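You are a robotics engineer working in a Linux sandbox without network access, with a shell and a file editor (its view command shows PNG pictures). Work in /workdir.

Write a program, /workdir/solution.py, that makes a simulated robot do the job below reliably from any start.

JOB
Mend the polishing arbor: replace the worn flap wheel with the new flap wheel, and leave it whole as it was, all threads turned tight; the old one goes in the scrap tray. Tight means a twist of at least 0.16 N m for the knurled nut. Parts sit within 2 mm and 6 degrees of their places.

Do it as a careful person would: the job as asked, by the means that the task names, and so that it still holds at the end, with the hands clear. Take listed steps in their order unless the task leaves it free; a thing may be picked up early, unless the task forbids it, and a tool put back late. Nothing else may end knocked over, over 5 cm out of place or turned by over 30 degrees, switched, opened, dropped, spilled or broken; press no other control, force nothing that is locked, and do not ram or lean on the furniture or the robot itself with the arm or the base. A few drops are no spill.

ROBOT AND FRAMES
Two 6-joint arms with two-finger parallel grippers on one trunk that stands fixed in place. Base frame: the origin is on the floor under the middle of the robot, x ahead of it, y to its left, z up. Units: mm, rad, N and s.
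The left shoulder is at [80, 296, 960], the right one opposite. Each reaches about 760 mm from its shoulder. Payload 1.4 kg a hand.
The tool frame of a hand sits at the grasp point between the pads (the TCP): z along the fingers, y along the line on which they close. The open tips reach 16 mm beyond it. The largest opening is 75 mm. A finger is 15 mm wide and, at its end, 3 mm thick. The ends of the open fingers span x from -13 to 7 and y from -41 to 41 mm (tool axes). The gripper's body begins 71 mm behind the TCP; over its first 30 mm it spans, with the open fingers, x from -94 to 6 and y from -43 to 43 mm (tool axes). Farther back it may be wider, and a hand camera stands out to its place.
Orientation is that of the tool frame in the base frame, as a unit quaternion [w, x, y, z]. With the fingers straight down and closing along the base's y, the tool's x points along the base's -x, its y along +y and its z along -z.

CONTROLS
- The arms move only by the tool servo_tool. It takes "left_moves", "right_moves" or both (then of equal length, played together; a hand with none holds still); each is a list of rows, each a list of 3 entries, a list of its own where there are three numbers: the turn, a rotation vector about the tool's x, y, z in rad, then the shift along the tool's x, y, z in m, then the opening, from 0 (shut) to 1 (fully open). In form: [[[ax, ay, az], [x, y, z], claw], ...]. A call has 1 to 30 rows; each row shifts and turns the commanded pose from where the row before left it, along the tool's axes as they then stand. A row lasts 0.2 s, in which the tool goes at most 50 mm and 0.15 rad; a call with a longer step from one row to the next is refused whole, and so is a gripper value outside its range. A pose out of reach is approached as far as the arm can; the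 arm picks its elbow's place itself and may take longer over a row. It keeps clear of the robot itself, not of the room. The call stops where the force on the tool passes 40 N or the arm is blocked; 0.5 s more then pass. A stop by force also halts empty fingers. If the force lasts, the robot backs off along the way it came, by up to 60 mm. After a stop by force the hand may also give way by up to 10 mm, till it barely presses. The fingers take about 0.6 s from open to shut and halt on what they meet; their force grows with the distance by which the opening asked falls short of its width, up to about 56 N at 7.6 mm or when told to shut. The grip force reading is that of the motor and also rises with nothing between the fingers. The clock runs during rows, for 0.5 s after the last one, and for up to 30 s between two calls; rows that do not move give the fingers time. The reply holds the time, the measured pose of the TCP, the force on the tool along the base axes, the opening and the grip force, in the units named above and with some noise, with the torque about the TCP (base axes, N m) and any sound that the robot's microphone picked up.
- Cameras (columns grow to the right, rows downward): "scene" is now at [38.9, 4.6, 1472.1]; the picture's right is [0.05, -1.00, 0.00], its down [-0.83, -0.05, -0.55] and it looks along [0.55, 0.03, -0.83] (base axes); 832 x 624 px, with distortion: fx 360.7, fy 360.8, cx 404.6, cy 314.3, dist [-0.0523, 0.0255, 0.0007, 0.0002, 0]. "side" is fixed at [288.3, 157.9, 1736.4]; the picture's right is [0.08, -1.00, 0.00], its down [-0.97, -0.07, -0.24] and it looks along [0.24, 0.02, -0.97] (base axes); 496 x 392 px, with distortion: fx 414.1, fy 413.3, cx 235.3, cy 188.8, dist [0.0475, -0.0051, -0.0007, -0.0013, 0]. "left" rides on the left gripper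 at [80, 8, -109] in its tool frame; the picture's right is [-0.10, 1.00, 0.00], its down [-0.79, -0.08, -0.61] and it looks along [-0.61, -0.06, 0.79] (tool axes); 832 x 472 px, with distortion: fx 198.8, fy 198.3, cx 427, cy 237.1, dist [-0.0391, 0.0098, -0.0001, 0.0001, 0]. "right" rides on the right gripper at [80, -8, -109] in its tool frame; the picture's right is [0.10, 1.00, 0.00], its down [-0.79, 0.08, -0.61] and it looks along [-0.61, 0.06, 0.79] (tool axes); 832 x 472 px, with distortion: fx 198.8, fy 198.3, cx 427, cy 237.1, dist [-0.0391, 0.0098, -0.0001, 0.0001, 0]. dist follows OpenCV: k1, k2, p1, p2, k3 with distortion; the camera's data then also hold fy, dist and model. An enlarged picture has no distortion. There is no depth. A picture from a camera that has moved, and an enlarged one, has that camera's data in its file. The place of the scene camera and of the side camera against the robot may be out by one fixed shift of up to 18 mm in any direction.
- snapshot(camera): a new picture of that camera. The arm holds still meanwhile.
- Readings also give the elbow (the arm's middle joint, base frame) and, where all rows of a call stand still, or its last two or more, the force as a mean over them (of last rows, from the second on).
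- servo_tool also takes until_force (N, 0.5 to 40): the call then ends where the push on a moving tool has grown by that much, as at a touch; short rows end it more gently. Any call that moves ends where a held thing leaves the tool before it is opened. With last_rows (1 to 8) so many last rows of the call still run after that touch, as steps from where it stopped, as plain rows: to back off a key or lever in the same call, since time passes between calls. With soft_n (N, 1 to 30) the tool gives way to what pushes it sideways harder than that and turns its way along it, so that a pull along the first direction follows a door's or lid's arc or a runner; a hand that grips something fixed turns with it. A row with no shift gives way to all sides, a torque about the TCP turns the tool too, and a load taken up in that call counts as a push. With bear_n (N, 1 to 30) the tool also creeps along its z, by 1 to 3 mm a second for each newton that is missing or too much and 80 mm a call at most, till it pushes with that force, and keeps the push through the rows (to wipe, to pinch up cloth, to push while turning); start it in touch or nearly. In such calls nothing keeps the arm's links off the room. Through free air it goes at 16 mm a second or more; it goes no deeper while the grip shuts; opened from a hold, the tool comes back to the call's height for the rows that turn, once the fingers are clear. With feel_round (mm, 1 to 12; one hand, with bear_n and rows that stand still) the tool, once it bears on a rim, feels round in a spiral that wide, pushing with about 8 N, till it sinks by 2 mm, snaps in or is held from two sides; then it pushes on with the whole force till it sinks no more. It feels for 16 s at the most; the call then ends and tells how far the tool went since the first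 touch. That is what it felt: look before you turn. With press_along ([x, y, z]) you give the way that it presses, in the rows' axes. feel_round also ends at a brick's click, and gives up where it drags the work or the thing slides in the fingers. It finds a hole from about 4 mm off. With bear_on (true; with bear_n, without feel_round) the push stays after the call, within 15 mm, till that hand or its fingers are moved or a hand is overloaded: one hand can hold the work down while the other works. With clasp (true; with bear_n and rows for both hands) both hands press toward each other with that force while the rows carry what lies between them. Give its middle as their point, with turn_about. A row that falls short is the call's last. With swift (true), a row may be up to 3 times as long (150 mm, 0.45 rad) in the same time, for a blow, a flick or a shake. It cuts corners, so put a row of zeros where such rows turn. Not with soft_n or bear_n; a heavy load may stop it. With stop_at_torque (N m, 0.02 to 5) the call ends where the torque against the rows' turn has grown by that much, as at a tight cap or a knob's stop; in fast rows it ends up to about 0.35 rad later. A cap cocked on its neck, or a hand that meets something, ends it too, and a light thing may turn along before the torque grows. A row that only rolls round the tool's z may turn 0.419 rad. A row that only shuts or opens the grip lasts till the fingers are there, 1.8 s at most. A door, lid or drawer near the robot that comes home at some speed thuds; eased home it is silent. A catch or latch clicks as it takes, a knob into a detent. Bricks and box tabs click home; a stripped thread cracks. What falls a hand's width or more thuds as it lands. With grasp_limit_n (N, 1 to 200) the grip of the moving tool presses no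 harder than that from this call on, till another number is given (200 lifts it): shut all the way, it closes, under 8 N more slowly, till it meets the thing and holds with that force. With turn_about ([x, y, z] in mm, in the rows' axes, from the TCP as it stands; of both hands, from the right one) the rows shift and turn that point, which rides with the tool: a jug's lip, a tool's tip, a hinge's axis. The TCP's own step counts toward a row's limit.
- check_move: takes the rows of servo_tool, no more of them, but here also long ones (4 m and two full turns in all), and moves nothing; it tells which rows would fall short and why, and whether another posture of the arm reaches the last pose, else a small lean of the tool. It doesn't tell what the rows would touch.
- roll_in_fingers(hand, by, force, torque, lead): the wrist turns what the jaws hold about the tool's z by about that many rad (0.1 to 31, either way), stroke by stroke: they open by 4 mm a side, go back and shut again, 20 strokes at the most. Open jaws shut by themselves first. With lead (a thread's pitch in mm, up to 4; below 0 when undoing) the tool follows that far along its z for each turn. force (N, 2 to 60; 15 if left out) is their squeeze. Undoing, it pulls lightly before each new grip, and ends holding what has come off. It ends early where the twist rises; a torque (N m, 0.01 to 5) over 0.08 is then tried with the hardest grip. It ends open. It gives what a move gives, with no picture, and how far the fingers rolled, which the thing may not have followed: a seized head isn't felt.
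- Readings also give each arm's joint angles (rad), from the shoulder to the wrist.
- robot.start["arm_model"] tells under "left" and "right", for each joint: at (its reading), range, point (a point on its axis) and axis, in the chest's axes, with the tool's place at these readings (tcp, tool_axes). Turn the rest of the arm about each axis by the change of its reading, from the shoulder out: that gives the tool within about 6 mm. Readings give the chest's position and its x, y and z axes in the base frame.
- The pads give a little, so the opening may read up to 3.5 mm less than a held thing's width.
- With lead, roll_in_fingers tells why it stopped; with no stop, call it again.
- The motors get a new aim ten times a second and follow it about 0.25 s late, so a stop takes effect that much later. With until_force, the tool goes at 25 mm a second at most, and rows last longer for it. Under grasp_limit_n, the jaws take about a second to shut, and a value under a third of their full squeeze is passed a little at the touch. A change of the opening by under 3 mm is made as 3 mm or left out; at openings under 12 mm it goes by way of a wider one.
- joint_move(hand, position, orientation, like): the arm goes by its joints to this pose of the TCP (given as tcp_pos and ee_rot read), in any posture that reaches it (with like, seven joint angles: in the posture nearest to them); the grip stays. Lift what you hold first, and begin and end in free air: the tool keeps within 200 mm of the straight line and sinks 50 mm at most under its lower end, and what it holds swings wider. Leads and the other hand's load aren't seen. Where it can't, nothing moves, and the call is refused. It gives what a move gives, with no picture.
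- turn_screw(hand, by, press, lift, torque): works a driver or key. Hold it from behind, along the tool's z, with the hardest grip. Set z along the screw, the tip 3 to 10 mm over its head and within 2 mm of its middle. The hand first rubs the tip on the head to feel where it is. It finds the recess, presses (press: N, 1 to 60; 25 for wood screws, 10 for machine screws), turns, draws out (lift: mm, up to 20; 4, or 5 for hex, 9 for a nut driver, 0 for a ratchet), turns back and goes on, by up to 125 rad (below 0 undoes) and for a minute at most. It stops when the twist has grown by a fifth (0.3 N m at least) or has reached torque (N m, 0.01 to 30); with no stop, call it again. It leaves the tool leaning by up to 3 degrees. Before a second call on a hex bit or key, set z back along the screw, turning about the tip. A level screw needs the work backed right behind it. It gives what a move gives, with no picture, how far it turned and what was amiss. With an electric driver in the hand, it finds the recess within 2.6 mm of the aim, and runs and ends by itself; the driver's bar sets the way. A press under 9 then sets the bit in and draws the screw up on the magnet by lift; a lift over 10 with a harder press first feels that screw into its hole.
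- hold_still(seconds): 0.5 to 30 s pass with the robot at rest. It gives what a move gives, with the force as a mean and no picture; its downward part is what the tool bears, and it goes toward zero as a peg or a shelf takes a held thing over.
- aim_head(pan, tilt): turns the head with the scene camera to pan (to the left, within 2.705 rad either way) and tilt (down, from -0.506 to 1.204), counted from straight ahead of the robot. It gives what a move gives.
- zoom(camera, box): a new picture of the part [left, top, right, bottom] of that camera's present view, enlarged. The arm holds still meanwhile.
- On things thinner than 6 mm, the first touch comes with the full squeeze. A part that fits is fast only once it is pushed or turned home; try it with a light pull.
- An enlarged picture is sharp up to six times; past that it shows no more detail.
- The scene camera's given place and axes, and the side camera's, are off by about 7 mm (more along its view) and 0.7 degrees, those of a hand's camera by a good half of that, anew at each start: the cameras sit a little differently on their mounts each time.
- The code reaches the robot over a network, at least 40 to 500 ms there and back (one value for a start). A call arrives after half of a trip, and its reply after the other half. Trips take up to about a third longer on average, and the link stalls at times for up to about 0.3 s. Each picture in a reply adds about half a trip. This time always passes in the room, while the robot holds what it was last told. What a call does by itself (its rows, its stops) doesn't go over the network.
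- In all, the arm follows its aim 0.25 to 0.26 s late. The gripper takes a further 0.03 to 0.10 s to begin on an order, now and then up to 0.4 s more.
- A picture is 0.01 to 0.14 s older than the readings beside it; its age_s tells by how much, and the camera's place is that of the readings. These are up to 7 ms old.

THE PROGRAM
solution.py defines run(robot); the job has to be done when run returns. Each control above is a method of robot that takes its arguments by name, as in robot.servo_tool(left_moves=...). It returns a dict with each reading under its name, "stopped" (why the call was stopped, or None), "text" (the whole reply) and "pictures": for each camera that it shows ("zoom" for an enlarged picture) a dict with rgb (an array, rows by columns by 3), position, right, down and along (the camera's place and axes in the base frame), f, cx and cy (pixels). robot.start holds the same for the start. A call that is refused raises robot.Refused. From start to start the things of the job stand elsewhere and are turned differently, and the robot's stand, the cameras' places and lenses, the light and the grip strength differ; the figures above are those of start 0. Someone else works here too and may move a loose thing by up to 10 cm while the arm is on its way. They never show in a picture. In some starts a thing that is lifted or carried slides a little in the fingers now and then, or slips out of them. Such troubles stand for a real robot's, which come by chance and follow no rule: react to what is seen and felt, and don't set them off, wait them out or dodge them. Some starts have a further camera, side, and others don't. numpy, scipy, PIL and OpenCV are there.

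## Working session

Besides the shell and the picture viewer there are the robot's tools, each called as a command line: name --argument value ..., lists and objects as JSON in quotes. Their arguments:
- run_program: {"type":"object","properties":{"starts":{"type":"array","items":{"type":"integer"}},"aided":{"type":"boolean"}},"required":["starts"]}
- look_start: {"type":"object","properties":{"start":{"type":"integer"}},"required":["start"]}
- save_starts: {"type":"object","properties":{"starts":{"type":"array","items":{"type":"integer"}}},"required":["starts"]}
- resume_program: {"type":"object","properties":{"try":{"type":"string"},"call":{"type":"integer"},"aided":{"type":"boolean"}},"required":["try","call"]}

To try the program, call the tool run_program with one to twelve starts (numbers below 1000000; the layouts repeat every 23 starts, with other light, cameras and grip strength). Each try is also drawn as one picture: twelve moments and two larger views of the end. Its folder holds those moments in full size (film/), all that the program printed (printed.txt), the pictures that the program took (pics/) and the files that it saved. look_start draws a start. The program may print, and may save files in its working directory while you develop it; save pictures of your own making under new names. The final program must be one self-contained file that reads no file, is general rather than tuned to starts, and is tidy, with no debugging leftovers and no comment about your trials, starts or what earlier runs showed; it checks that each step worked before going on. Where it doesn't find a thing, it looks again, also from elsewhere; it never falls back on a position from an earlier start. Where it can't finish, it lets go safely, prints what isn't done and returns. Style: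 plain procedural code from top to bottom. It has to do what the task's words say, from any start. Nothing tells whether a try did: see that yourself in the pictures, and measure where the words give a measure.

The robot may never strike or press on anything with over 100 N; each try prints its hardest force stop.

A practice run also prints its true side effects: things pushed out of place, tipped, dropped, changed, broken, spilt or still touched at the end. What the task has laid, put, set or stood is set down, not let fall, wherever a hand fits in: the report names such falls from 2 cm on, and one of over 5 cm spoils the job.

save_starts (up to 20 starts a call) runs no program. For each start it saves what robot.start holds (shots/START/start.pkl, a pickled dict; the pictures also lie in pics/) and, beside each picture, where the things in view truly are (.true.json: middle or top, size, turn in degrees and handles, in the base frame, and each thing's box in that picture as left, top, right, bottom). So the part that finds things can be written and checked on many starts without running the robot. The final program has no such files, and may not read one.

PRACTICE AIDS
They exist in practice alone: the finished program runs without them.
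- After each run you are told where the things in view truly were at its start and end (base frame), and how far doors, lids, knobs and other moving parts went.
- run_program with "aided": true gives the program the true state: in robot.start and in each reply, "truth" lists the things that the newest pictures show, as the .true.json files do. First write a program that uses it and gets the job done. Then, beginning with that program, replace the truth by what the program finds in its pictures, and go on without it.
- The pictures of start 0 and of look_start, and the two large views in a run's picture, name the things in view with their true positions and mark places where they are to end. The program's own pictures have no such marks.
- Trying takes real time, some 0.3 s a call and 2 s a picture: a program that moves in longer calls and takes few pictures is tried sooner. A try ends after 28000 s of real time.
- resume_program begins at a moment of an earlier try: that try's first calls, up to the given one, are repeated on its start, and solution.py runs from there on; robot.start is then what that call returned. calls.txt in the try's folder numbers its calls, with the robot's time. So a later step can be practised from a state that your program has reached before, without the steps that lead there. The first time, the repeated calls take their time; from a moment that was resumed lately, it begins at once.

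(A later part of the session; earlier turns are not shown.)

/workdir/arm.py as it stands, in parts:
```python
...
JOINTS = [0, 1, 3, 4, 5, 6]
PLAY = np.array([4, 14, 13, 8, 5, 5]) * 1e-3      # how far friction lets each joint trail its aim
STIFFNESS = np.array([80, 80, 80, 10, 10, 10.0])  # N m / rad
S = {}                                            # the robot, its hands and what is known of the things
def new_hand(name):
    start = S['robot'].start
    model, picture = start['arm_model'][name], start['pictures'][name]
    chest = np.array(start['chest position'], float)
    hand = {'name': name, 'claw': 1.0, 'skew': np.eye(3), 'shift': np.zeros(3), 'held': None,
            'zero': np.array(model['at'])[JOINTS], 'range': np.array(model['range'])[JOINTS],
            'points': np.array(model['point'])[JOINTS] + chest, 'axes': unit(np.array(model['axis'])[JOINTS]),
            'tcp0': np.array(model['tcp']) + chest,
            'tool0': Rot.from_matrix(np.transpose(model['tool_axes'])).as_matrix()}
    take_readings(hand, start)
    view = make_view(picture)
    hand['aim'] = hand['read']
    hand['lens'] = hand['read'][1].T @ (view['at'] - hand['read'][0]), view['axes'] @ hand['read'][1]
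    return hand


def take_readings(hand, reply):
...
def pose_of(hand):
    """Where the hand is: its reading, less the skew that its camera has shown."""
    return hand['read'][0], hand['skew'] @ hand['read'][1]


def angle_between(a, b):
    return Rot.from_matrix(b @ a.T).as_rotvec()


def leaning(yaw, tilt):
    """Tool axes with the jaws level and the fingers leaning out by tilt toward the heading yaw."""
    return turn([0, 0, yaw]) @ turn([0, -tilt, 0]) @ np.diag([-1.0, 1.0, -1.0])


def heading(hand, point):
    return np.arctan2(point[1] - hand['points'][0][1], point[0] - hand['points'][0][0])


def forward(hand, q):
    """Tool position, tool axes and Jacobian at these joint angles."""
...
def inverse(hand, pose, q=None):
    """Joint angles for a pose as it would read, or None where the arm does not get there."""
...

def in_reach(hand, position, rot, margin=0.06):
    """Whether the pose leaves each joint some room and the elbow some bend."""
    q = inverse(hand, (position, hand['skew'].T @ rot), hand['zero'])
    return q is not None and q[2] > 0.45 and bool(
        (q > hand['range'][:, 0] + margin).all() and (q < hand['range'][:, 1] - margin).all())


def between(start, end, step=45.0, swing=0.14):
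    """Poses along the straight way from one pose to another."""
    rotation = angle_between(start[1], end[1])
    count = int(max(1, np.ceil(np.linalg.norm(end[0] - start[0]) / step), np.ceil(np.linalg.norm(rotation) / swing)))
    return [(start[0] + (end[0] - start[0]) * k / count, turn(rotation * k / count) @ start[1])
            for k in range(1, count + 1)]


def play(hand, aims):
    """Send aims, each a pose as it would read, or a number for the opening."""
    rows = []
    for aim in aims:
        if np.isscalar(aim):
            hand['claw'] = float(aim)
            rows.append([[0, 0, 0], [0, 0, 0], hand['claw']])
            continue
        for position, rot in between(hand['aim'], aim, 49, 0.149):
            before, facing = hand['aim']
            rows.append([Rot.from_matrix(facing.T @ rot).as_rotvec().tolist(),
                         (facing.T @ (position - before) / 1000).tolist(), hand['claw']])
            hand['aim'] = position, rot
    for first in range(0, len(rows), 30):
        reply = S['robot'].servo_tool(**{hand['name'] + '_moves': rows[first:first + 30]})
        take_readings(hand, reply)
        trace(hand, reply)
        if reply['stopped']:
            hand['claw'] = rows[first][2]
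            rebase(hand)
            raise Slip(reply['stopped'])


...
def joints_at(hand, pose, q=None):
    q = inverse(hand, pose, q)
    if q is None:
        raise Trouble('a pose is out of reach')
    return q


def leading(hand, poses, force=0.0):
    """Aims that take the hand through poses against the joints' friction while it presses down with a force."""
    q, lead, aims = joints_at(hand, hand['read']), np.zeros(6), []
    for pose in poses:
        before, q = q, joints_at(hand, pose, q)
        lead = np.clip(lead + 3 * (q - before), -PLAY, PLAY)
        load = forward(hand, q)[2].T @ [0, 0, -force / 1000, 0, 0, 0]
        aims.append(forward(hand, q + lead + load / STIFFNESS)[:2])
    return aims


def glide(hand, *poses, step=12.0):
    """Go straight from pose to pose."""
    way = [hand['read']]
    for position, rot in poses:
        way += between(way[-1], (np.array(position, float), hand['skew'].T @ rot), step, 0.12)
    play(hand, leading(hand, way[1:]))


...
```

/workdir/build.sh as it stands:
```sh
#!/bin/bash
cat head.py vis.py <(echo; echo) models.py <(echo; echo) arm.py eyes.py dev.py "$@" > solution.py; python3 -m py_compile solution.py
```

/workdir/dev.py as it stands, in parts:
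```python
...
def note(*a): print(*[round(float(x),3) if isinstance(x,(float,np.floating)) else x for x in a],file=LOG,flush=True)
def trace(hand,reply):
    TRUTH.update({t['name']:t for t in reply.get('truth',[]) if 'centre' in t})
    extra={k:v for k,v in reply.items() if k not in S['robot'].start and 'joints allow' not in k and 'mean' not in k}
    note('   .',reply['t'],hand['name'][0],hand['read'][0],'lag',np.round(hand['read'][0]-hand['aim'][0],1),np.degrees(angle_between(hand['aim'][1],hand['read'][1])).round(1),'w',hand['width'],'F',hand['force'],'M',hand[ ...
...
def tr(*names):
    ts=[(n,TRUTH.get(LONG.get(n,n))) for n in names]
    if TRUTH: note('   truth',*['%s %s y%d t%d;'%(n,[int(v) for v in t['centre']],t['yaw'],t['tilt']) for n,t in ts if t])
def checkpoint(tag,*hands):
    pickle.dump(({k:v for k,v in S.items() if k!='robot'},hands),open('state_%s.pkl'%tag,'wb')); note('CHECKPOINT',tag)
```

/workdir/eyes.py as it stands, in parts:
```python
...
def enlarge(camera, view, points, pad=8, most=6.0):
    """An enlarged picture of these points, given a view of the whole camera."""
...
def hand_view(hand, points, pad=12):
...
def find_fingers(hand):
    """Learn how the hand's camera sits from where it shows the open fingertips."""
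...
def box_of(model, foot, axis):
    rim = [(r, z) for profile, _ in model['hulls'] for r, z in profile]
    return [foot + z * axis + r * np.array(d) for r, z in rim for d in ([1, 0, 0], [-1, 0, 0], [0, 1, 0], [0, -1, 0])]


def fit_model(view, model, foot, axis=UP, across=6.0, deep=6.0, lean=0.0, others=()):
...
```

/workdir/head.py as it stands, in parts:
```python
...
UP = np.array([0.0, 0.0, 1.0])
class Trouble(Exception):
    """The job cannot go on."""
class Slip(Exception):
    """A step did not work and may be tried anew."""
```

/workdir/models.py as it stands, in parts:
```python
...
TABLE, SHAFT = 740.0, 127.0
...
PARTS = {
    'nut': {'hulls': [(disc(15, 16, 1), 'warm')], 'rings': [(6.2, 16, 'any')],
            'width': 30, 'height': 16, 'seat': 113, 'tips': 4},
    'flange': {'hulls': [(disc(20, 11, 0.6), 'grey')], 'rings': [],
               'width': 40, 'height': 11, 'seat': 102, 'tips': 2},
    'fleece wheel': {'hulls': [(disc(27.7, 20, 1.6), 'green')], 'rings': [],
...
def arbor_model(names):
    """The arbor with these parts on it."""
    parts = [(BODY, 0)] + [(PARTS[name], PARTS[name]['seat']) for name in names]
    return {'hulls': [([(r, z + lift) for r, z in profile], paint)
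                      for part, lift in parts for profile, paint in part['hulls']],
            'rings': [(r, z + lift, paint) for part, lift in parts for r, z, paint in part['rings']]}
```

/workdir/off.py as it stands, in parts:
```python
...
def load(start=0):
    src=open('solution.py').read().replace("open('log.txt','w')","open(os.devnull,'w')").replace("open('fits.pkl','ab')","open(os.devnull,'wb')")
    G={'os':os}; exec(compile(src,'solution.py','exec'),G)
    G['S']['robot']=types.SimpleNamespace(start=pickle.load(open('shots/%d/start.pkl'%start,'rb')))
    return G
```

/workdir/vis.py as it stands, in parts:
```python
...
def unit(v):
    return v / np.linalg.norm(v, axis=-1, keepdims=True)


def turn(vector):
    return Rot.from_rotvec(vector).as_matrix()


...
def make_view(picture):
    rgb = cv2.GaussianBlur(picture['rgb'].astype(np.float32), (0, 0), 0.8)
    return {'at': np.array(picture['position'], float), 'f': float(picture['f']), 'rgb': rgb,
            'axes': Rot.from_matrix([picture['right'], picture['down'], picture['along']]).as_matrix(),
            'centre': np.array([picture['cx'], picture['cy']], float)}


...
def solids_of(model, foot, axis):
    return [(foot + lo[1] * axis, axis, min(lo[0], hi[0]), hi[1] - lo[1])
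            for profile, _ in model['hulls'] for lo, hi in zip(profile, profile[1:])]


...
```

```bash
cd /workdir && cat > t7.py <<'EOF'
import pickle,glob,numpy as np,cv2
rows=[]
for f in sorted(glob.glob('runs/014_*/D.pkl')):
    D=pickle.load(open(f,'rb')); ims=[]
    for j in range(5):
        im=np.full((360,360,3),255,np.uint8); k=6
        for g in range(-30,31,10):
            cv2.line(im,(180+g*k,0),(180+g*k,360),(200,200,200) if g else (0,0,0)); cv2.line(im,(0,180+g*k),(360,180+g*k),(200,200,200) if g else (0,0,0))
        for kind,n,want,l0,dq,dq2,lead in D:
            x=np.clip(dq[j]*1000+np.random.uniform(-.3,.3),-28,28); y=lead[j]*1000
            cv2.circle(im,(int(180+x*k),int(180-y*k)),2,{0:(0,160,0),1:(0,0,255),4:(255,0,0)}[n],-1)
        cv2.putText(im,'q%d'%[1,2,4,5,6][j],(5,20),0,.6,(0,0,0)); ims.append(im)
    rows.append(np.hstack(ims))
cv2.imwrite('v/a.png',np.vstack(rows))
EOF
python3 t7.py
```

```text
(no output)
```

View /workdir/v/a.png

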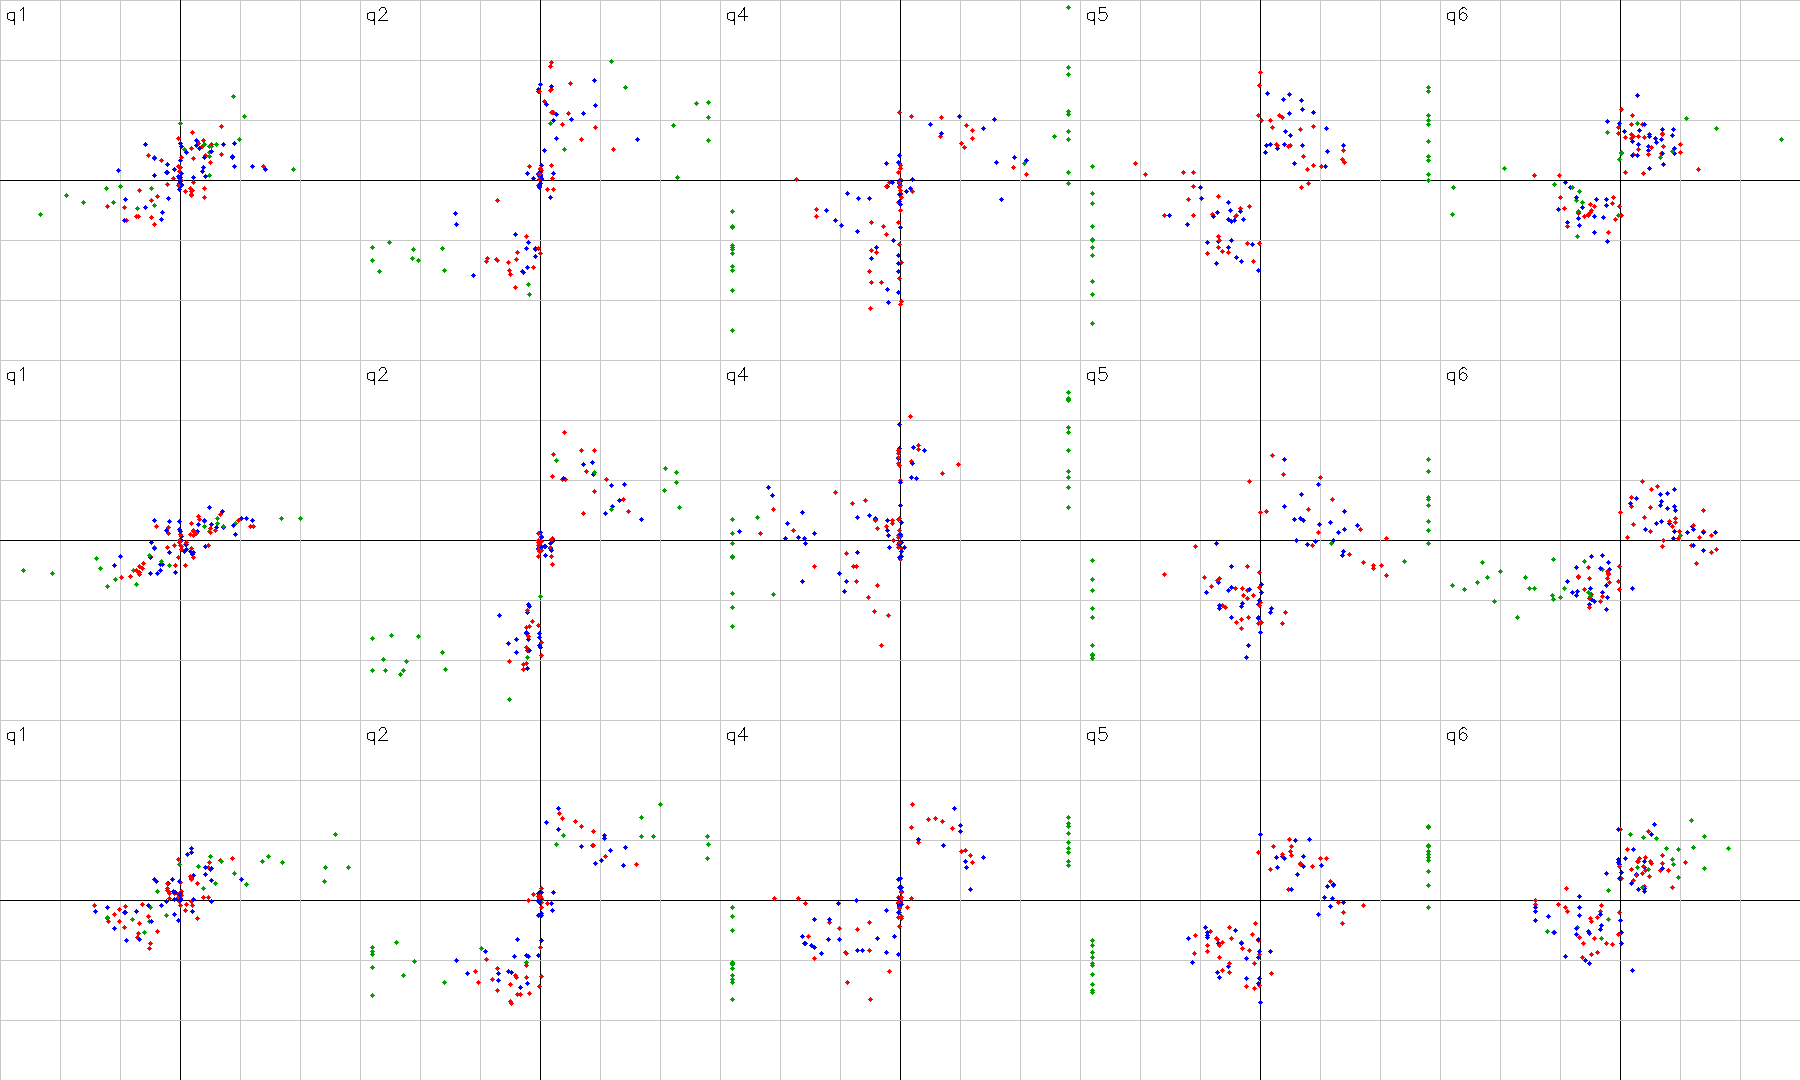

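```bash
cd /workdir && cat > t7.py <<'EOF'
import pickle,glob,numpy as np,cv2
rows=[]
for f in sorted(glob.glob('runs/014_*/D.pkl')):
    D=pickle.load(open(f,'rb')); ims=[]
    Q=np.cumsum([d[4] for d in D],0)*1000
    for j in (1,2,3,4):
        im=np.full((300,460,3),255,np.uint8); k=5; c=np.median(Q[:,j]); kx=440/(np.ptp(Q[:,j])); c=(Q[:,j].max()+Q[:,j].min())/2
        for g in range(-100,101,10):
            cv2.line(im,(int(230+g*kx),0),(int(230+g*kx),300),(220,220,220)); cv2.line(im,(0,150+g*k),(460,150+g*k),(220,220,220) if g else (0,0,0))
        for q,(kind,n,want,l0,dq,dq2,lead) in zip(Q,D):
            if abs(want[j])<1e-3: continue
            cv2.circle(im,(int(230+(q[j]-c)*kx),int(150-lead[j]*1000*k)),3,(0,0,255) if want[j]>0 else (255,0,0),-1 if abs(dq[j])>.0025 else 1)
        cv2.putText(im,'q%d'%[1,2,4,5,6][j],(5,20),0,.6,(0,0,0)); ims.append(im)
    rows.append(np.hstack(ims))
cv2.imwrite('v/a.png',np.vstack(rows))
EOF
python3 t7.py
```

```text
(no output)
```

View /workdir/v/a.png

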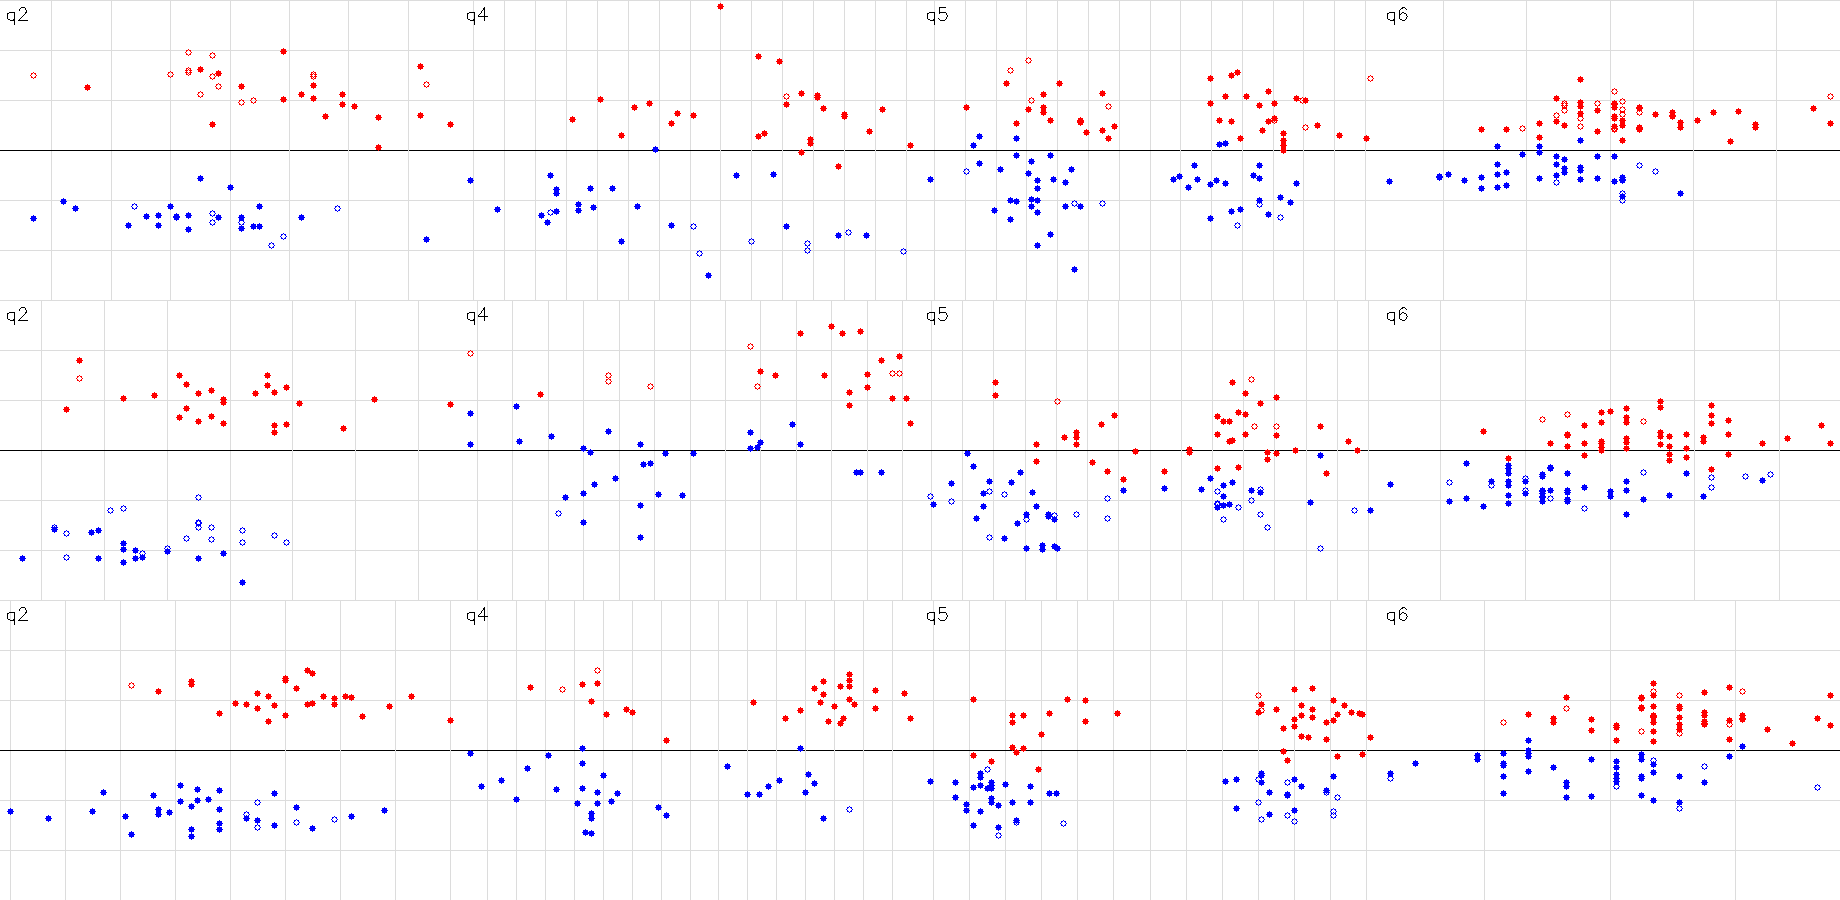

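```bash
cd /workdir && cat > exp5.py <<'EOF'
def run(robot):
    S.update(robot=robot)
    L=new_hand('left'); R=new_hand('right')
    rng=np.random.default_rng(int(L['read'][0][0]*10))
    glide(R,([230,-470,1040],leaning(-0.8,0.3)),step=40)
    c=np.array([rng.uniform(400,520),rng.uniform(150,250),925.]); rot=leaning(heading(L,c),0.52)
    glide(L,(c,rot),step=40)
    D=[]; sg=np.array([1,1,-1,1,1,1])
    V={'a':np.linspace(1.8,.6,10)*(-1)**np.arange(10),'b':np.linspace(2.6,.6,10)*(-1)**np.arange(10),'c':np.linspace(1.5,.7,6)*(-1)**np.arange(6),
       'd':np.repeat(np.linspace(1.5,.7,6)*(-1)**np.arange(6),2),'e':np.linspace(2,.8,16)*(-1)**np.arange(16)}
    for k in range(60):
        v='abcde'[k%5]
        goal=joints_at(L,(c+rng.normal(0,3,3),rot))
        play(L,[forward(L,goal+a*PLAY*sg)[:2] for a in [*V[v],0]])
        D.append((v,goal-joints_at(L,L['read']),L['read'][0]-L['aim'][0]))
    pickle.dump(D,open('D.pkl','wb'))
EOF
./build.sh exp5.py
```

```text
(no output)
```

run_program --starts '[0,5]' --aided true

```text
start 0: the program ran to its end; ended at 200 s after 62 calls; force stops 0; side effects: none; picture: runs/015_start0/film.png
truly, at the start (base frame, mm): polishing arbor middle [451.0, 165.0, 804.0], turned -92.0 degrees; new flap wheel middle [591.0, 58.0, 755.0], turned 146.0 degrees; fleece wheel middle [451.0, 165.0, 832.0], turned -92.0 degrees; arbor flange middle [451.0, 165.0, 847.0], turned -92.0 degrees; knurled nut middle [451.0, 165.0, 861.0], turned -92.0 degrees; worn flap wheel middle [451.0, 165.0, 807.0], turned -92.0 degrees; scrap tray top [535.0, -110.0, 744.0], turned -90.0 degrees; scrap tray middle [535.0, -110.0, 757.0], turned -90.0 degrees; small flap wheel middle [555.0, -260.0, 750.0], turned -103.0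 degrees
truly, at the end (base frame, mm): polishing arbor middle [451.0, 165.0, 804.0], turned -92.0 degrees; new flap wheel middle [591.0, 58.0, 755.0], turned 146.0 degrees; fleece wheel middle [451.0, 165.0, 832.0], turned -92.0 degrees; arbor flange middle [451.0, 165.0, 847.0], turned -92.0 degrees; knurled nut middle [451.0, 165.0, 861.0], turned -92.0 degrees; worn flap wheel middle [451.0, 165.0, 807.0], turned -92.0 degrees; scrap tray top [535.0, -110.0, 744.0], turned -90.0 degrees; leaflet middle [825.0, 158.0, 873.0], turned -91.0 degrees; scrap tray middle [535.0, -110.0, 757.0], turned -90.0 degrees; polishing compound bar middle [475.0, 580.0, 750.0], turned -79.0 degrees

start 5: the program ran to its end; ended at 189 s after 62 calls; force stops 0; side effects: none; picture: runs/015_start5/film.png
truly, at the start (base frame, mm): polishing arbor middle [366.0, 136.0, 804.0], turned -34.0 degrees; new flap wheel middle [470.0, -5.0, 755.0], turned -124.0 degrees; fleece wheel middle [366.0, 136.0, 832.0], turned -34.0 degrees; arbor flange middle [366.0, 136.0, 847.0], turned -34.0 degrees; knurled nut middle [366.0, 136.0, 861.0], turned -34.0 degrees; worn flap wheel middle [366.0, 136.0, 807.0], turned -34.0 degrees; scrap tray top [385.0, -260.0, 744.0], turned -90.0 degrees; polishing compound bar middle [325.0, 430.0, 750.0], turned -79.0 degrees; scrap tray middle [385.0, -260.0, 757.0], turned -90.0 degrees
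truly, at the end (base frame, mm): polishing arbor middle [366.0, 136.0, 804.0], turned -34.0 degrees; new flap wheel middle [470.0, -5.0, 755.0], turned -124.0 degrees; fleece wheel middle [366.0, 136.0, 832.0], turned -34.0 degrees; arbor flange middle [366.0, 136.0, 847.0], turned -34.0 degrees; knurled nut middle [366.0, 136.0, 861.0], turned -34.0 degrees; worn flap wheel middle [366.0, 136.0, 807.0], turned -34.0 degrees; scrap tray top [385.0, -260.0, 744.0], turned -90.0 degrees; polishing compound bar middle [325.0, 430.0, 750.0], turned -79.0 degrees; small flap wheel middle [405.0, -410.0, 750.0], turned -103.0 degrees; leaflet middle [696.0, -73.0, 873.0], turned -102.0 degrees; scrap tray middle [385.0, -260.0, 757.0], turned -90.0 degrees
```

```bash
cd /workdir && cat > t7.py <<'EOF'
import pickle,glob,numpy as np
np.set_printoptions(precision=2,suppress=True,linewidth=200)
for f in sorted(glob.glob('runs/015_*/D.pkl')):
    D=pickle.load(open(f,'rb'))
    for v in 'abcde':
        q=np.array([d[1] for d in D if d[0]==v])*1000; p=np.array([d[2] for d in D if d[0]==v])
        print(v,q.mean(0),q.std(0),p.mean(0),p.std(0))
EOF
python3 t7.py
```

```text
a [-1.06 -1.36 -5.94  2.58  0.01 -0.16] [1.98 2.07 2.33 2.65 1.85 2.44] [-1.22 -0.22 -2.3 ] [0.51 0.78 1.02]
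b [-1.69 -0.41 -5.88  3.18 -0.07  0.17] [1.87 2.04 3.41 4.33 1.68 1.8 ] [-1.07 -0.51 -1.84] [0.6  0.88 0.94]
c [-1.61 -0.28 -4.67  3.47 -0.46 -1.38] [2.37 5.39 3.87 2.39 2.35 1.96] [-0.68 -0.56 -1.36] [0.78 0.75 1.78]
d [-1.47  0.97 -6.69  2.73 -0.69 -1.72] [1.52 2.76 3.45 1.91 1.63 1.41] [-1.33 -0.33 -1.56] [0.76 0.7  1.02]
e [-1.68 -0.36 -6.93  3.75 -0.23 -1.22] [2.02 2.93 2.76 2.48 1.67 1.76] [-1.25 -0.5  -2.11] [0.63 0.75 0.65]
a [-0.41 -3.92 -0.5  -0.32 -0.46 -0.09] [2.12 2.45 3.19 3.19 1.84 2.37] [-0.37  0.02 -1.58] [0.42 0.7  0.61]
b [ 0.26 -2.91 -0.15 -0.45 -0.18  2.16] [1.59 0.96 2.13 2.86 2.09 3.04] [-0.18  0.28 -1.13] [0.44 0.6  0.44]
c [-0.38 -5.64  3.16 -1.83 -0.01  1.79] [3.52 3.73 4.17 3.18 2.9  3.74] [ 0.3  -0.15 -1.13] [0.82 1.05 1.52]
d [ 0.44 -2.74  0.11 -0.28  0.43  2.03] [1.73 1.56 2.69 2.43 1.97 2.11] [-0.07  0.21 -0.96] [0.59 0.43 0.64]
e [ 0.83 -3.19 -0.15  0.68  0.29  1.9 ] [1.14 1.3  1.52 2.92 1.06 2.19] [ 0.09  0.33 -1.12] [0.32 0.47 0.38]
```

```bash
cd /workdir
python3 - <<'EOF'
s=open('arm.py').read()
i=s.index('def leading(')
s=s[:i]+'''def aim_for(hand, q):
    position, rot = forward(hand, q)[:2]
    return position - hand['sag'], rot


def leading(hand, poses, force=0.0):
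    """Aims that take the hand through poses against the joints' friction while it presses down with a force."""
    q, lead, aims = joints_at(hand, hand['read']), np.zeros(6), []
    for pose in poses:
        before, q = q, joints_at(hand, pose, q)
        lead = np.clip(lead + 3 * (q - before), -PLAY, PLAY)
        load = forward(hand, q)[2].T @ [0, 0, -force / 1000, 0, 0, 0]
        aims.append(aim_for(hand, q + lead + load / STIFFNESS))
    return aims


def as_read(hand, pose):
    return pose[0], hand['skew'].T @ pose[1]


def raised(pose, height):
    return pose[0] + height * UP, pose[1]


def glide(hand, *poses, step=12.0):
    """Go straight from pose to pose."""
    way = [hand['read']]
    for pose in poses:
        way += between(way[-1], as_read(hand, pose), step, 0.12)
    play(hand, leading(hand, way[1:]))


def ease(hand, pose, step=3.0):
    """Go a short way with a dying shiver in the joints, which frees them of their friction."""
    way = between(hand['read'], as_read(hand, pose), step)
    shiver = np.r_[np.full(len(way) - 1, 1.5), np.linspace(1.9, 0.7, 10), 0]
    way += way[-1:] * 10
    play(hand, [aim_for(hand, joints_at(hand, there) + (-1) ** k * shiver[k] * PLAY * [1, 1, -1, 1, 1, 1])
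                for k, there in enumerate(way)])


def settle(hand, pose, across=1.2, high=1.5):
    """Bring the hand to a pose in free air by its readings."""
    if np.linalg.norm(pose[0] - hand['read'][0]) > 12:
        glide(hand, pose)
    for _ in range(4):
        left = pose[0] - hand['read'][0]
        note('    left', left, np.degrees(angle_between(pose_of(hand)[1], pose[1])), 'sag', hand['sag'])
        if (np.hypot(*left[:2]) < across and abs(left[2]) < high
                and np.linalg.norm(angle_between(pose_of(hand)[1], pose[1])) < 0.03):
            return
        ease(hand, pose, 6.0)
        hand['sag'] = hand['sag'] + 0.7 * np.clip(hand['read'][0] - pose[0], -4, 4)


def let_go(hand, claw):
    """Take the load off the joints and open."""
    slack = aim_for(hand, joints_at(hand, hand['read']))
    play(hand, [slack, slack, claw])
    hand['held'] = None


'''
s=s.replace("'shift': np.zeros(3), 'held': None,","'shift': np.zeros(3), 'sag': np.zeros(3), 'held': None,")
s=s.replace("""    hand['aim'] = position, rot
    take_readings(hand, reply)""","""    hand['aim'], hand['sag'] = (position, rot), np.zeros(3)
    take_readings(hand, reply)""")
s=s.replace("PLAY = np.array([4, 14, 13, 8, 5, 5])","PLAY = np.array([4.5, 14, 12, 8, 5, 5])")
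i=s.index('def in_reach'); j=s.index('def between')
s=s[:i]+'''def in_reach(hand, pose, bend=0.85):
    """Whether the pose leaves each joint some room and the elbow some bend."""
    q = inverse(hand, (pose[0], hand['skew'].T @ pose[1]), hand['zero'])
    return q is not None and q[2] > bend and bool(
        (q > hand['range'][:, 0] + 0.1).all() and (q < hand['range'][:, 1] - 0.1).all())


'''+s[j:]
open('arm.py','w').write(s)
EOF
cat > job.py <<'EOF'
# ---------------------------------------------------------------- getting about

# Balls (x, y, z, radius in the tool frame) that cover the open fingers, the gripper's body and the camera.
BALLS = np.array([[0, 42, 5, 12], [0, -42, 5, 12], [-15, 45, -35, 24], [-15, -45, -35, 24],
                  [-20, 30, -90, 35], [-20, -30, -90, 35], [-70, 30, -90, 35], [-70, -30, -90, 35],
                  [85, 0, -118, 32], [45, 0, -135, 28]], float)
TILTS = (0.44, 0.52, 0.61, 0.7, 0.78, 0.87, 0.95)
HOVER = 50.0


def grasp_pose(foot, tips, yaw, tilt):
    """The pose with the pads on either side of an upright axis and the fingertips so far above its foot."""
    out = np.array([np.cos(yaw), np.sin(yaw), 0])
    return foot + (tips + 15 * np.cos(tilt) + 7 * np.sin(tilt)) * UP - 9 * np.sin(tilt) * out, leaning(yaw, tilt)


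def holding_pose(hand, foot, yaw):
    """The pose that has the held part upright with its foot at a place."""
    _, grip, axis = hand['held']
    rot = leaning(yaw, np.arctan2(-axis[0], -axis[2]))
    rot = turn(np.cross(rot @ axis, UP)) @ rot
    return foot - rot @ grip, rot


def arbor_pose(height, swing=0.0):
    return grasp_pose(S['arbor'], height, S['yaw'] + swing, S['tilt'])


def room_beside_arbor(hand, pose):
    """The least gap between the arbor and the hand with what it holds."""
    top = SHAFT + 11 * ('nut' in S['on'])
    centres = pose[0] + BALLS[:, :3] @ pose[1].T - S['arbor']
    gaps = np.hypot(np.maximum(np.hypot(*centres[:, :2].T) - 30, 0), np.maximum(centres[:, 2] - top, 0)) - BALLS[:, 3]
    if not hand['held']:
        return gaps.min()
    foot = pose[0] + pose[1] @ hand['held'][1] - S['arbor']
    return min(gaps.min(), max(np.hypot(*foot[:2]) - 64, foot[2] - top))


def choose_pose(hand, foot, pose_at, tilts=(None,)):
    """The yaw and tilt in which the hand best gets down to a foot on the table, or None."""
    options = [(abs(swing) + 0.26 * rank, heading(hand, foot) + swing, tilt)
               for swing in np.arange(-7, 8) * 0.15 for rank, tilt in enumerate(tilts)]
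    for _, yaw, tilt in sorted(options):
        pose = pose_at(yaw, tilt)
        if (room_beside_arbor(hand, pose) > 20 and pose[0][2] + pose[1][2] @ [97, 0, -96] > foot[2] + 10
                and in_reach(hand, pose) and in_reach(hand, raised(pose, HOVER + 20), 0.7)):
            return yaw, tilt
    return None


def travel(hand, goal):
    """Go to a pose: straight where the way is clear, else over the top of the arbor."""
    start = pose_of(hand)
    level = S['arbor'][2] + SHAFT + 55
    way = [goal]
    least = min(15, room_beside_arbor(hand, start), room_beside_arbor(hand, goal)) - 3
    if not all(room_beside_arbor(hand, pose) > least for pose in between(start, goal, 10)):
        way = [overhead(hand, start, level), overhead(hand, goal, level), goal]
    glide(hand, *way, step=28)


def overhead(hand, pose, level):
    """A pose above another at a level, drawn in toward the shoulder as far as the reach demands."""
    pose = raised(pose, max(level - pose[0][2], 0))
    inward = unit((hand['points'][0] - pose[0]) * [1, 1, 0])
    for _ in range(8):
        if in_reach(hand, pose, 0.7):
            break
        pose = pose[0] + 10 * inward, pose[1]
    return pose


def rest(hand):
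    """Take the hand out of the way and out of the scene camera's view."""
    spot = np.array([230, 470 * np.sign(hand['points'][0][1]), 1040.0])
    glide(hand, overhead(hand, pose_of(hand), TABLE + SHAFT + 55), (spot, leaning(heading(hand, spot), 0.3)), step=42)


# ---------------------------------------------------------------- seeing with the hand

def held_pose(hand):
    here, facing = pose_of(hand)
    return here + facing @ hand['held'][1], facing @ hand['held'][2]


def see_arbor(hand, across=6.0):
    """Find the arbor anew, the nut's rise on it, and from its lean the hand's skew."""
    model = arbor_model([name for name in S['on'] if name != 'nut'])
    others = solids_of(PARTS[hand['held'][0]], *held_pose(hand)) if hand['held'] else []
    if 'nut' in S['on']:
        others += solids_of(PARTS['nut'], S['arbor'] + (PARTS['nut']['seat'] + S['rise']) * UP, UP)
    view = hand_view(hand, box_of(model, S['arbor'], UP) + [S['arbor'] + 145 * UP], 20)
    foot, axis, share = fit_model(view, model, S['arbor'], UP, across, across, 0.08, others)
    foot, axis, share = fit_model(view, model, foot, axis, 0, across, 0.08, others)
    if share < 0.45:
        raise Slip('the arbor is not where it was')
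    if 'nut' in S['on']:
        seat = foot + PARTS['nut']['seat'] * axis
        nut, _, share = fit_model(view, PARTS['nut'], seat + S['rise'] * axis, axis, 3, 2)
        sight = nut + 8 * axis - view['at']
        S['rise'] = np.linalg.lstsq(np.c_[axis, sight], nut - seat, rcond=None)[0][0]
        note('nut rise', S['rise'], 'off', nut - seat - S['rise'] * axis, share)
    fix, here = turn(np.cross(axis, UP)), pose_of(hand)[0]
    hand['skew'] = fix @ hand['skew']
    S['arbor'] = here + fix @ (foot - here)
    note('arbor', S['arbor'], 'skew', np.degrees(angle_between(np.eye(3), hand['skew'])))


def see_part(hand, name, foot, across):
    view = hand_view(hand, box_of(PARTS[name], foot, UP), 12 + across)
    foot, axis, share = fit_model(view, PARTS[name], foot, UP, across, min(across, 12), 0.04)
    if share < 0.4:
        raise Slip('the %s is not where it was' % name)
    return foot


def see_held(hand):
    """Find how the held part sits in the fingers."""
    name, (here, facing) = hand['held'][0], pose_of(hand)
    view = hand_view(hand, box_of(PARTS[name], *held_pose(hand)), 12)
    foot, axis, share = fit_model(view, PARTS[name], *held_pose(hand), 6, 4, 0.06)
    hand['held'] = name, facing.T @ (foot - here), facing.T @ axis
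    note('held', *hand['held'])


# ---------------------------------------------------------------- parts

def hold(hand, name, foot):
    """Check by the fingers' width that they have the part, and note how it sits in them."""
    if abs(hand['width'] + 1 - PARTS[name]['width']) > 5:
        raise Slip('the fingers missed the %s' % name)
    here, facing = pose_of(hand)
    hand['held'] = name, facing.T @ (foot - here) * [1, 0, 1], facing.T @ UP


def opening_for(name):
    return min(1.0, (PARTS[name]['width'] + 22) / 75)


def put_down(hand, foot):
    """Set the held part down with its foot at this place."""
    name = hand['held'][0]
    yaw, _ = choose_pose(hand, foot, lambda yaw, _: holding_pose(hand, foot, yaw))
    pose = holding_pose(hand, foot, yaw)
    travel(hand, raised(pose, HOVER))
    for depth in (6, 14, 22):
        glide(hand, raised(pose, -depth), step=10)
        if hand['read'][0][2] - pose[0][2] + depth > 4:
            break
    S['lying'][name] = held_pose(hand)[0]
    let_go(hand, opening_for(name))
    glide(hand, raised(pose_of(hand), HOVER + 10))
    note('put', name, S['lying'][name]); tr(name)


def pick_up(hand, name):
    part, foot = PARTS[name], S['lying'][name]
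    lean = choose_pose(hand, foot, lambda *lean: grasp_pose(foot, part['tips'], *lean), [t for t in TILTS if t >= S['tilt']])
    note('pick', name, lean)
    play(hand, [1.0])
    travel(hand, grasp_pose(foot, HOVER + 10, *lean))
    tr(name)
    foot = see_part(hand, name, foot, 25)
    glide(hand, grasp_pose(foot, part['height'] + 8, *lean))
    foot = see_part(hand, name, foot, 6)
    settle(hand, grasp_pose(foot, part['tips'], *lean), 2)
    play(hand, [0.0])
    hold(hand, name, foot)
    del S['lying'][name]
    glide(hand, raised(pose_of(hand), HOVER))
    tr(name)


def draw_off(hand, name, seat):
    glide(hand, raised(pose_of(hand), SHAFT + 14 - seat), step=7)
    S['on'].remove(name)
    tr(name, 'arbor')
    see_held(hand)


def take_off(hand, name):
    """Take the top part off the shaft."""
    part = PARTS[name]
    play(hand, [1.0])
    travel(hand, arbor_pose(SHAFT + 20))
    see_arbor(hand, 10)
    glide(hand, arbor_pose(part['seat'] + part['height'] + 5))
    see_arbor(hand, 4)
    settle(hand, arbor_pose(part['seat'] + part['tips']))
    play(hand, [0.0])
    hold(hand, name, S['arbor'] + part['seat'] * UP)
    tr(name, 'arbor')
    see_held(hand)
    draw_off(hand, name, part['seat'])


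def thread_on(hand, depth):
    """Bring the held part over the shaft and so far down onto it."""
    name = hand['held'][0]

    def over(height):
        return holding_pose(hand, S['arbor'] + height * UP, S['yaw'])
    see_held(hand)
    travel(hand, over(SHAFT + 18))
    see_arbor(hand, 10)
    for _ in range(4):
        see_held(hand)
        for _ in range(3):
            settle(hand, over(SHAFT + 6), 0.7, 2.5)
            see_arbor(hand, 4)
            miss = held_pose(hand)[0] - S['arbor']
            note('miss', miss, np.degrees(held_pose(hand)[1][:2])); tr(name, 'arbor')
            if np.hypot(*miss[:2]) < 1.0:
                break
        ease(hand, over(SHAFT - depth), 1.5)
        see_arbor(hand, 4)
        see_held(hand)
        miss = held_pose(hand)[0] - S['arbor']
        note('down', miss, np.degrees(held_pose(hand)[1][:2])); tr(name, 'arbor')
        if miss[2] < SHAFT - 3:
            return
        glide(hand, over(SHAFT + 8))
    raise Trouble('the %s does not go onto the shaft' % name)


def put_on(hand):
    name = hand['held'][0]
    thread_on(hand, 8)
    glide(hand, holding_pose(hand, S['arbor'] + (PARTS[name]['seat'] + 4) * UP, S['yaw']), step=7)
    tr(name, 'arbor')
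    ease(hand, holding_pose(hand, S['arbor'] + (PARTS[name]['seat'] - 3) * UP, S['yaw']))
    tr(name, 'arbor')
    let_go(hand, 1.0)
    S['on'].append(name)
    glide(hand, raised(pose_of(hand), SHAFT + 15 - PARTS[name]['seat']))
    see_arbor(hand)
    tr(name, 'arbor')


# ---------------------------------------------------------------- the nut

def plan_strokes(hand):
    """Choose the hand's lean at the arbor and the widest swing about it that the arm can make."""
    S['yaw'] = heading(hand, S['arbor'])
    options = [(1.6 * tilt - swing, swing, tilt) for swing in (1.05, 0.9, 0.75, 0.6, 0.45) for tilt in TILTS]
    for _, S['swing'], S['tilt'] in sorted(options):
        if all(in_reach(hand, arbor_pose(SHAFT + 20, side * S['swing']), 0.9) for side in (-1, 0, 1)):
            return
    raise Trouble('the arbor is out of reach')


def swing_to(hand, goal, pose_at, force=0.0, before=(), step=0.13):
    angles = np.linspace(S['angle'], goal, int(abs(goal - S['angle']) / step) + 2)
    S['angle'] = goal
    play(hand, [*before, *leading(hand, [pose_at(angle) for angle in angles], force)])


def gauge_strokes(hand, sides):
    """See from the middle and both ends of the swing how far the hand is off its readings."""
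    seen = []
    for side in sides:
        swing_to(hand, side * S['swing'], lambda angle: as_read(hand, arbor_pose(SHAFT + 18, angle)))
        see_arbor(hand, 12)
        seen.append(np.r_[S['arbor'], angle_between(np.eye(3), hand['skew'])])
    S['gauge'] = np.polyfit(sides, seen, 2)
    note('gauge', S['gauge'] * [1, 1, 1, 57, 57, 57])


def stroke_poses(hand, height):
    """For each angle of the swing the pose, as it reads, that has the fingertips at a height on the arbor."""
    now = np.r_[S['arbor'], angle_between(np.eye(3), hand['skew'])] - np.polyval(S['gauge'], S['angle'] / S['swing'])

    def pose_at(angle):
        seen = now + np.polyval(S['gauge'], angle / S['swing'])
        position, rot = grasp_pose(seen[:3], height, S['yaw'] + angle, S['tilt'])
        return position, turn(-seen[3:]) @ rot
    return pose_at


def start_stroke(hand):
    """Bring the open fingers to either side of the nut."""
    height = PARTS['nut']['seat'] + S['rise'] + PARTS['nut']['tips']
    settle(hand, arbor_pose(height, S['angle']), 2, 2)
    return stroke_poses(hand, height)


def swing_back(hand, goal, pose_at):
    slack = aim_for(hand, joints_at(hand, pose_at(S['angle'])))
    swing_to(hand, goal, pose_at, before=[slack, slack, 0.62])


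def undo_nut(hand):
    for count in range(70):
        pose_at = start_stroke(hand)
        swing_to(hand, S['swing'], pose_at, 18 if count == 0 else 7, before=[0.0])
        tr('nut', 'arbor')
        if S['rise'] > 8.0:
            play(hand, leading(hand, [pose_at(S['angle'])] * 2))
            low = hand['read'][0][2]
            glide(hand, raised(pose_of(hand), 10), step=5)
            note('lift test', hand['read'][0][2] - low); tr('nut', 'arbor')
            if hand['read'][0][2] - low > 6:
                break
        swing_back(hand, -S['swing'], pose_at)
        see_arbor(hand, 5)
    seen = np.polyval(S['gauge'], 1) - np.polyval(S['gauge'], -1)
    S['arbor'], hand['skew'] = S['arbor'] + seen[:3], turn(seen[3:]) @ hand['skew']
    hold(hand, 'nut', S['arbor'] + (122 + hand['read'][0][2] - low) * UP)
    draw_off(hand, 'nut', 122 + hand['read'][0][2] - low)
    S['angle'] = 0.0


def screw_nut(hand):
    thread_on(hand, 8)
    S['on'].append('nut'); S['rise'] = 9.0
    checkpoint('nuton', hand)
    pose_at = stroke_poses(hand, 122 + 4)
    shift = hand['read'][0] - pose_at(0)[0]; note('first stroke shift', shift)
    swing_to(hand, -S['swing'], lambda a: (pose_at(a)[0] + shift[2] * UP, pose_at(a)[1]), 7)
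    hand['held'] = None
    for count in range(30):
        tr('nut', 'arbor')
        swing_back(hand, S['swing'], pose_at)
        see_arbor(hand, 5)
        pose_at = start_stroke(hand)
        if S['rise'] > 1.5:
            swing_to(hand, -S['swing'], pose_at, 7, before=[0.0])
            continue
        play(hand, [0.0])
        for goal in np.linspace(S['swing'], -S['swing'], int(2 * S['swing'] / 0.25) + 1)[1:]:
            swing_to(hand, goal, pose_at, 20)
            tr('nut', 'arbor')
            if hand['moment'][2] > 0.3:
                swing_back(hand, S['angle'], pose_at)
                glide(hand, raised(pose_of(hand), 40))
                see_arbor(hand, 8)
                return


def run(robot):
    S.update(robot=robot, on=['worn wheel', 'fleece wheel', 'flange', 'nut'], rise=0.0, lying={}, angle=0.0)
    L, R = new_hand('left'), new_hand('right')
    trace(L, robot.start)
    S['arbor'] = np.r_[TRUTH['polishing arbor']['centre'][:2], TABLE]
    S['lying']['new wheel'] = np.r_[TRUTH['new flap wheel']['centre'][:2], TABLE]
    tray = np.array(TRUTH['scrap tray']['centre'])
    rest(R)
    plan_strokes(L); note('plan', S['yaw'], S['tilt'], S['swing'])
    travel(L, overhead(L, arbor_pose(SHAFT + 45), 0))
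    find_fingers(L)
    see_arbor(L, 20)
    gauge_strokes(L, (1, 0, -1))
    undo_nut(L)
    checkpoint('nutfree', L, R)
    spots = []
    for x, y, _ in sorted([(x, y, np.hypot(x, y)) for x in range(-90, 41, 10) for y in range(-260, 301, 10)], key=lambda p: p[2]):
        p = S['arbor'] * [1, 1, 0] + [x, y, TABLE]
        if np.hypot(x, y) > 110 and np.hypot(*(p - tray)[:2]) > 160 and all(np.hypot(*(p - o)[:2]) > 95 for o in spots + list(S['lying'].values())) and choose_pose(L, p, lambda *lean: grasp_pose(p, 2, *lean), [S['tilt']]):
            spots.append(p)
            if len(spots) == 4: break
    note('spots', spots)
    for name, spot in zip(['nut', 'flange', 'fleece wheel', 'worn wheel'], spots):
        if name != 'nut': take_off(L, name)
        put_down(L, spot)
    checkpoint('bare', L, R)
    rest(L); whole = make_view(robot.snapshot(camera='scene')['pictures']['scene']); enlarge('scene', whole, [p + [x, y, 0] for p in spots + [S['arbor'] + 100 * UP] for x in (-60, 60) for y in (-60, 60)])
    for name in ['new wheel', 'fleece wheel', 'flange']:
        pick_up(L, name)
        put_on(L)
    checkpoint('stacked', L, R)
    pick_up(L, 'nut')
    screw_nut(L)
    rest(L)
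EOF
./build.sh job.py
```

```text
(no output)
```

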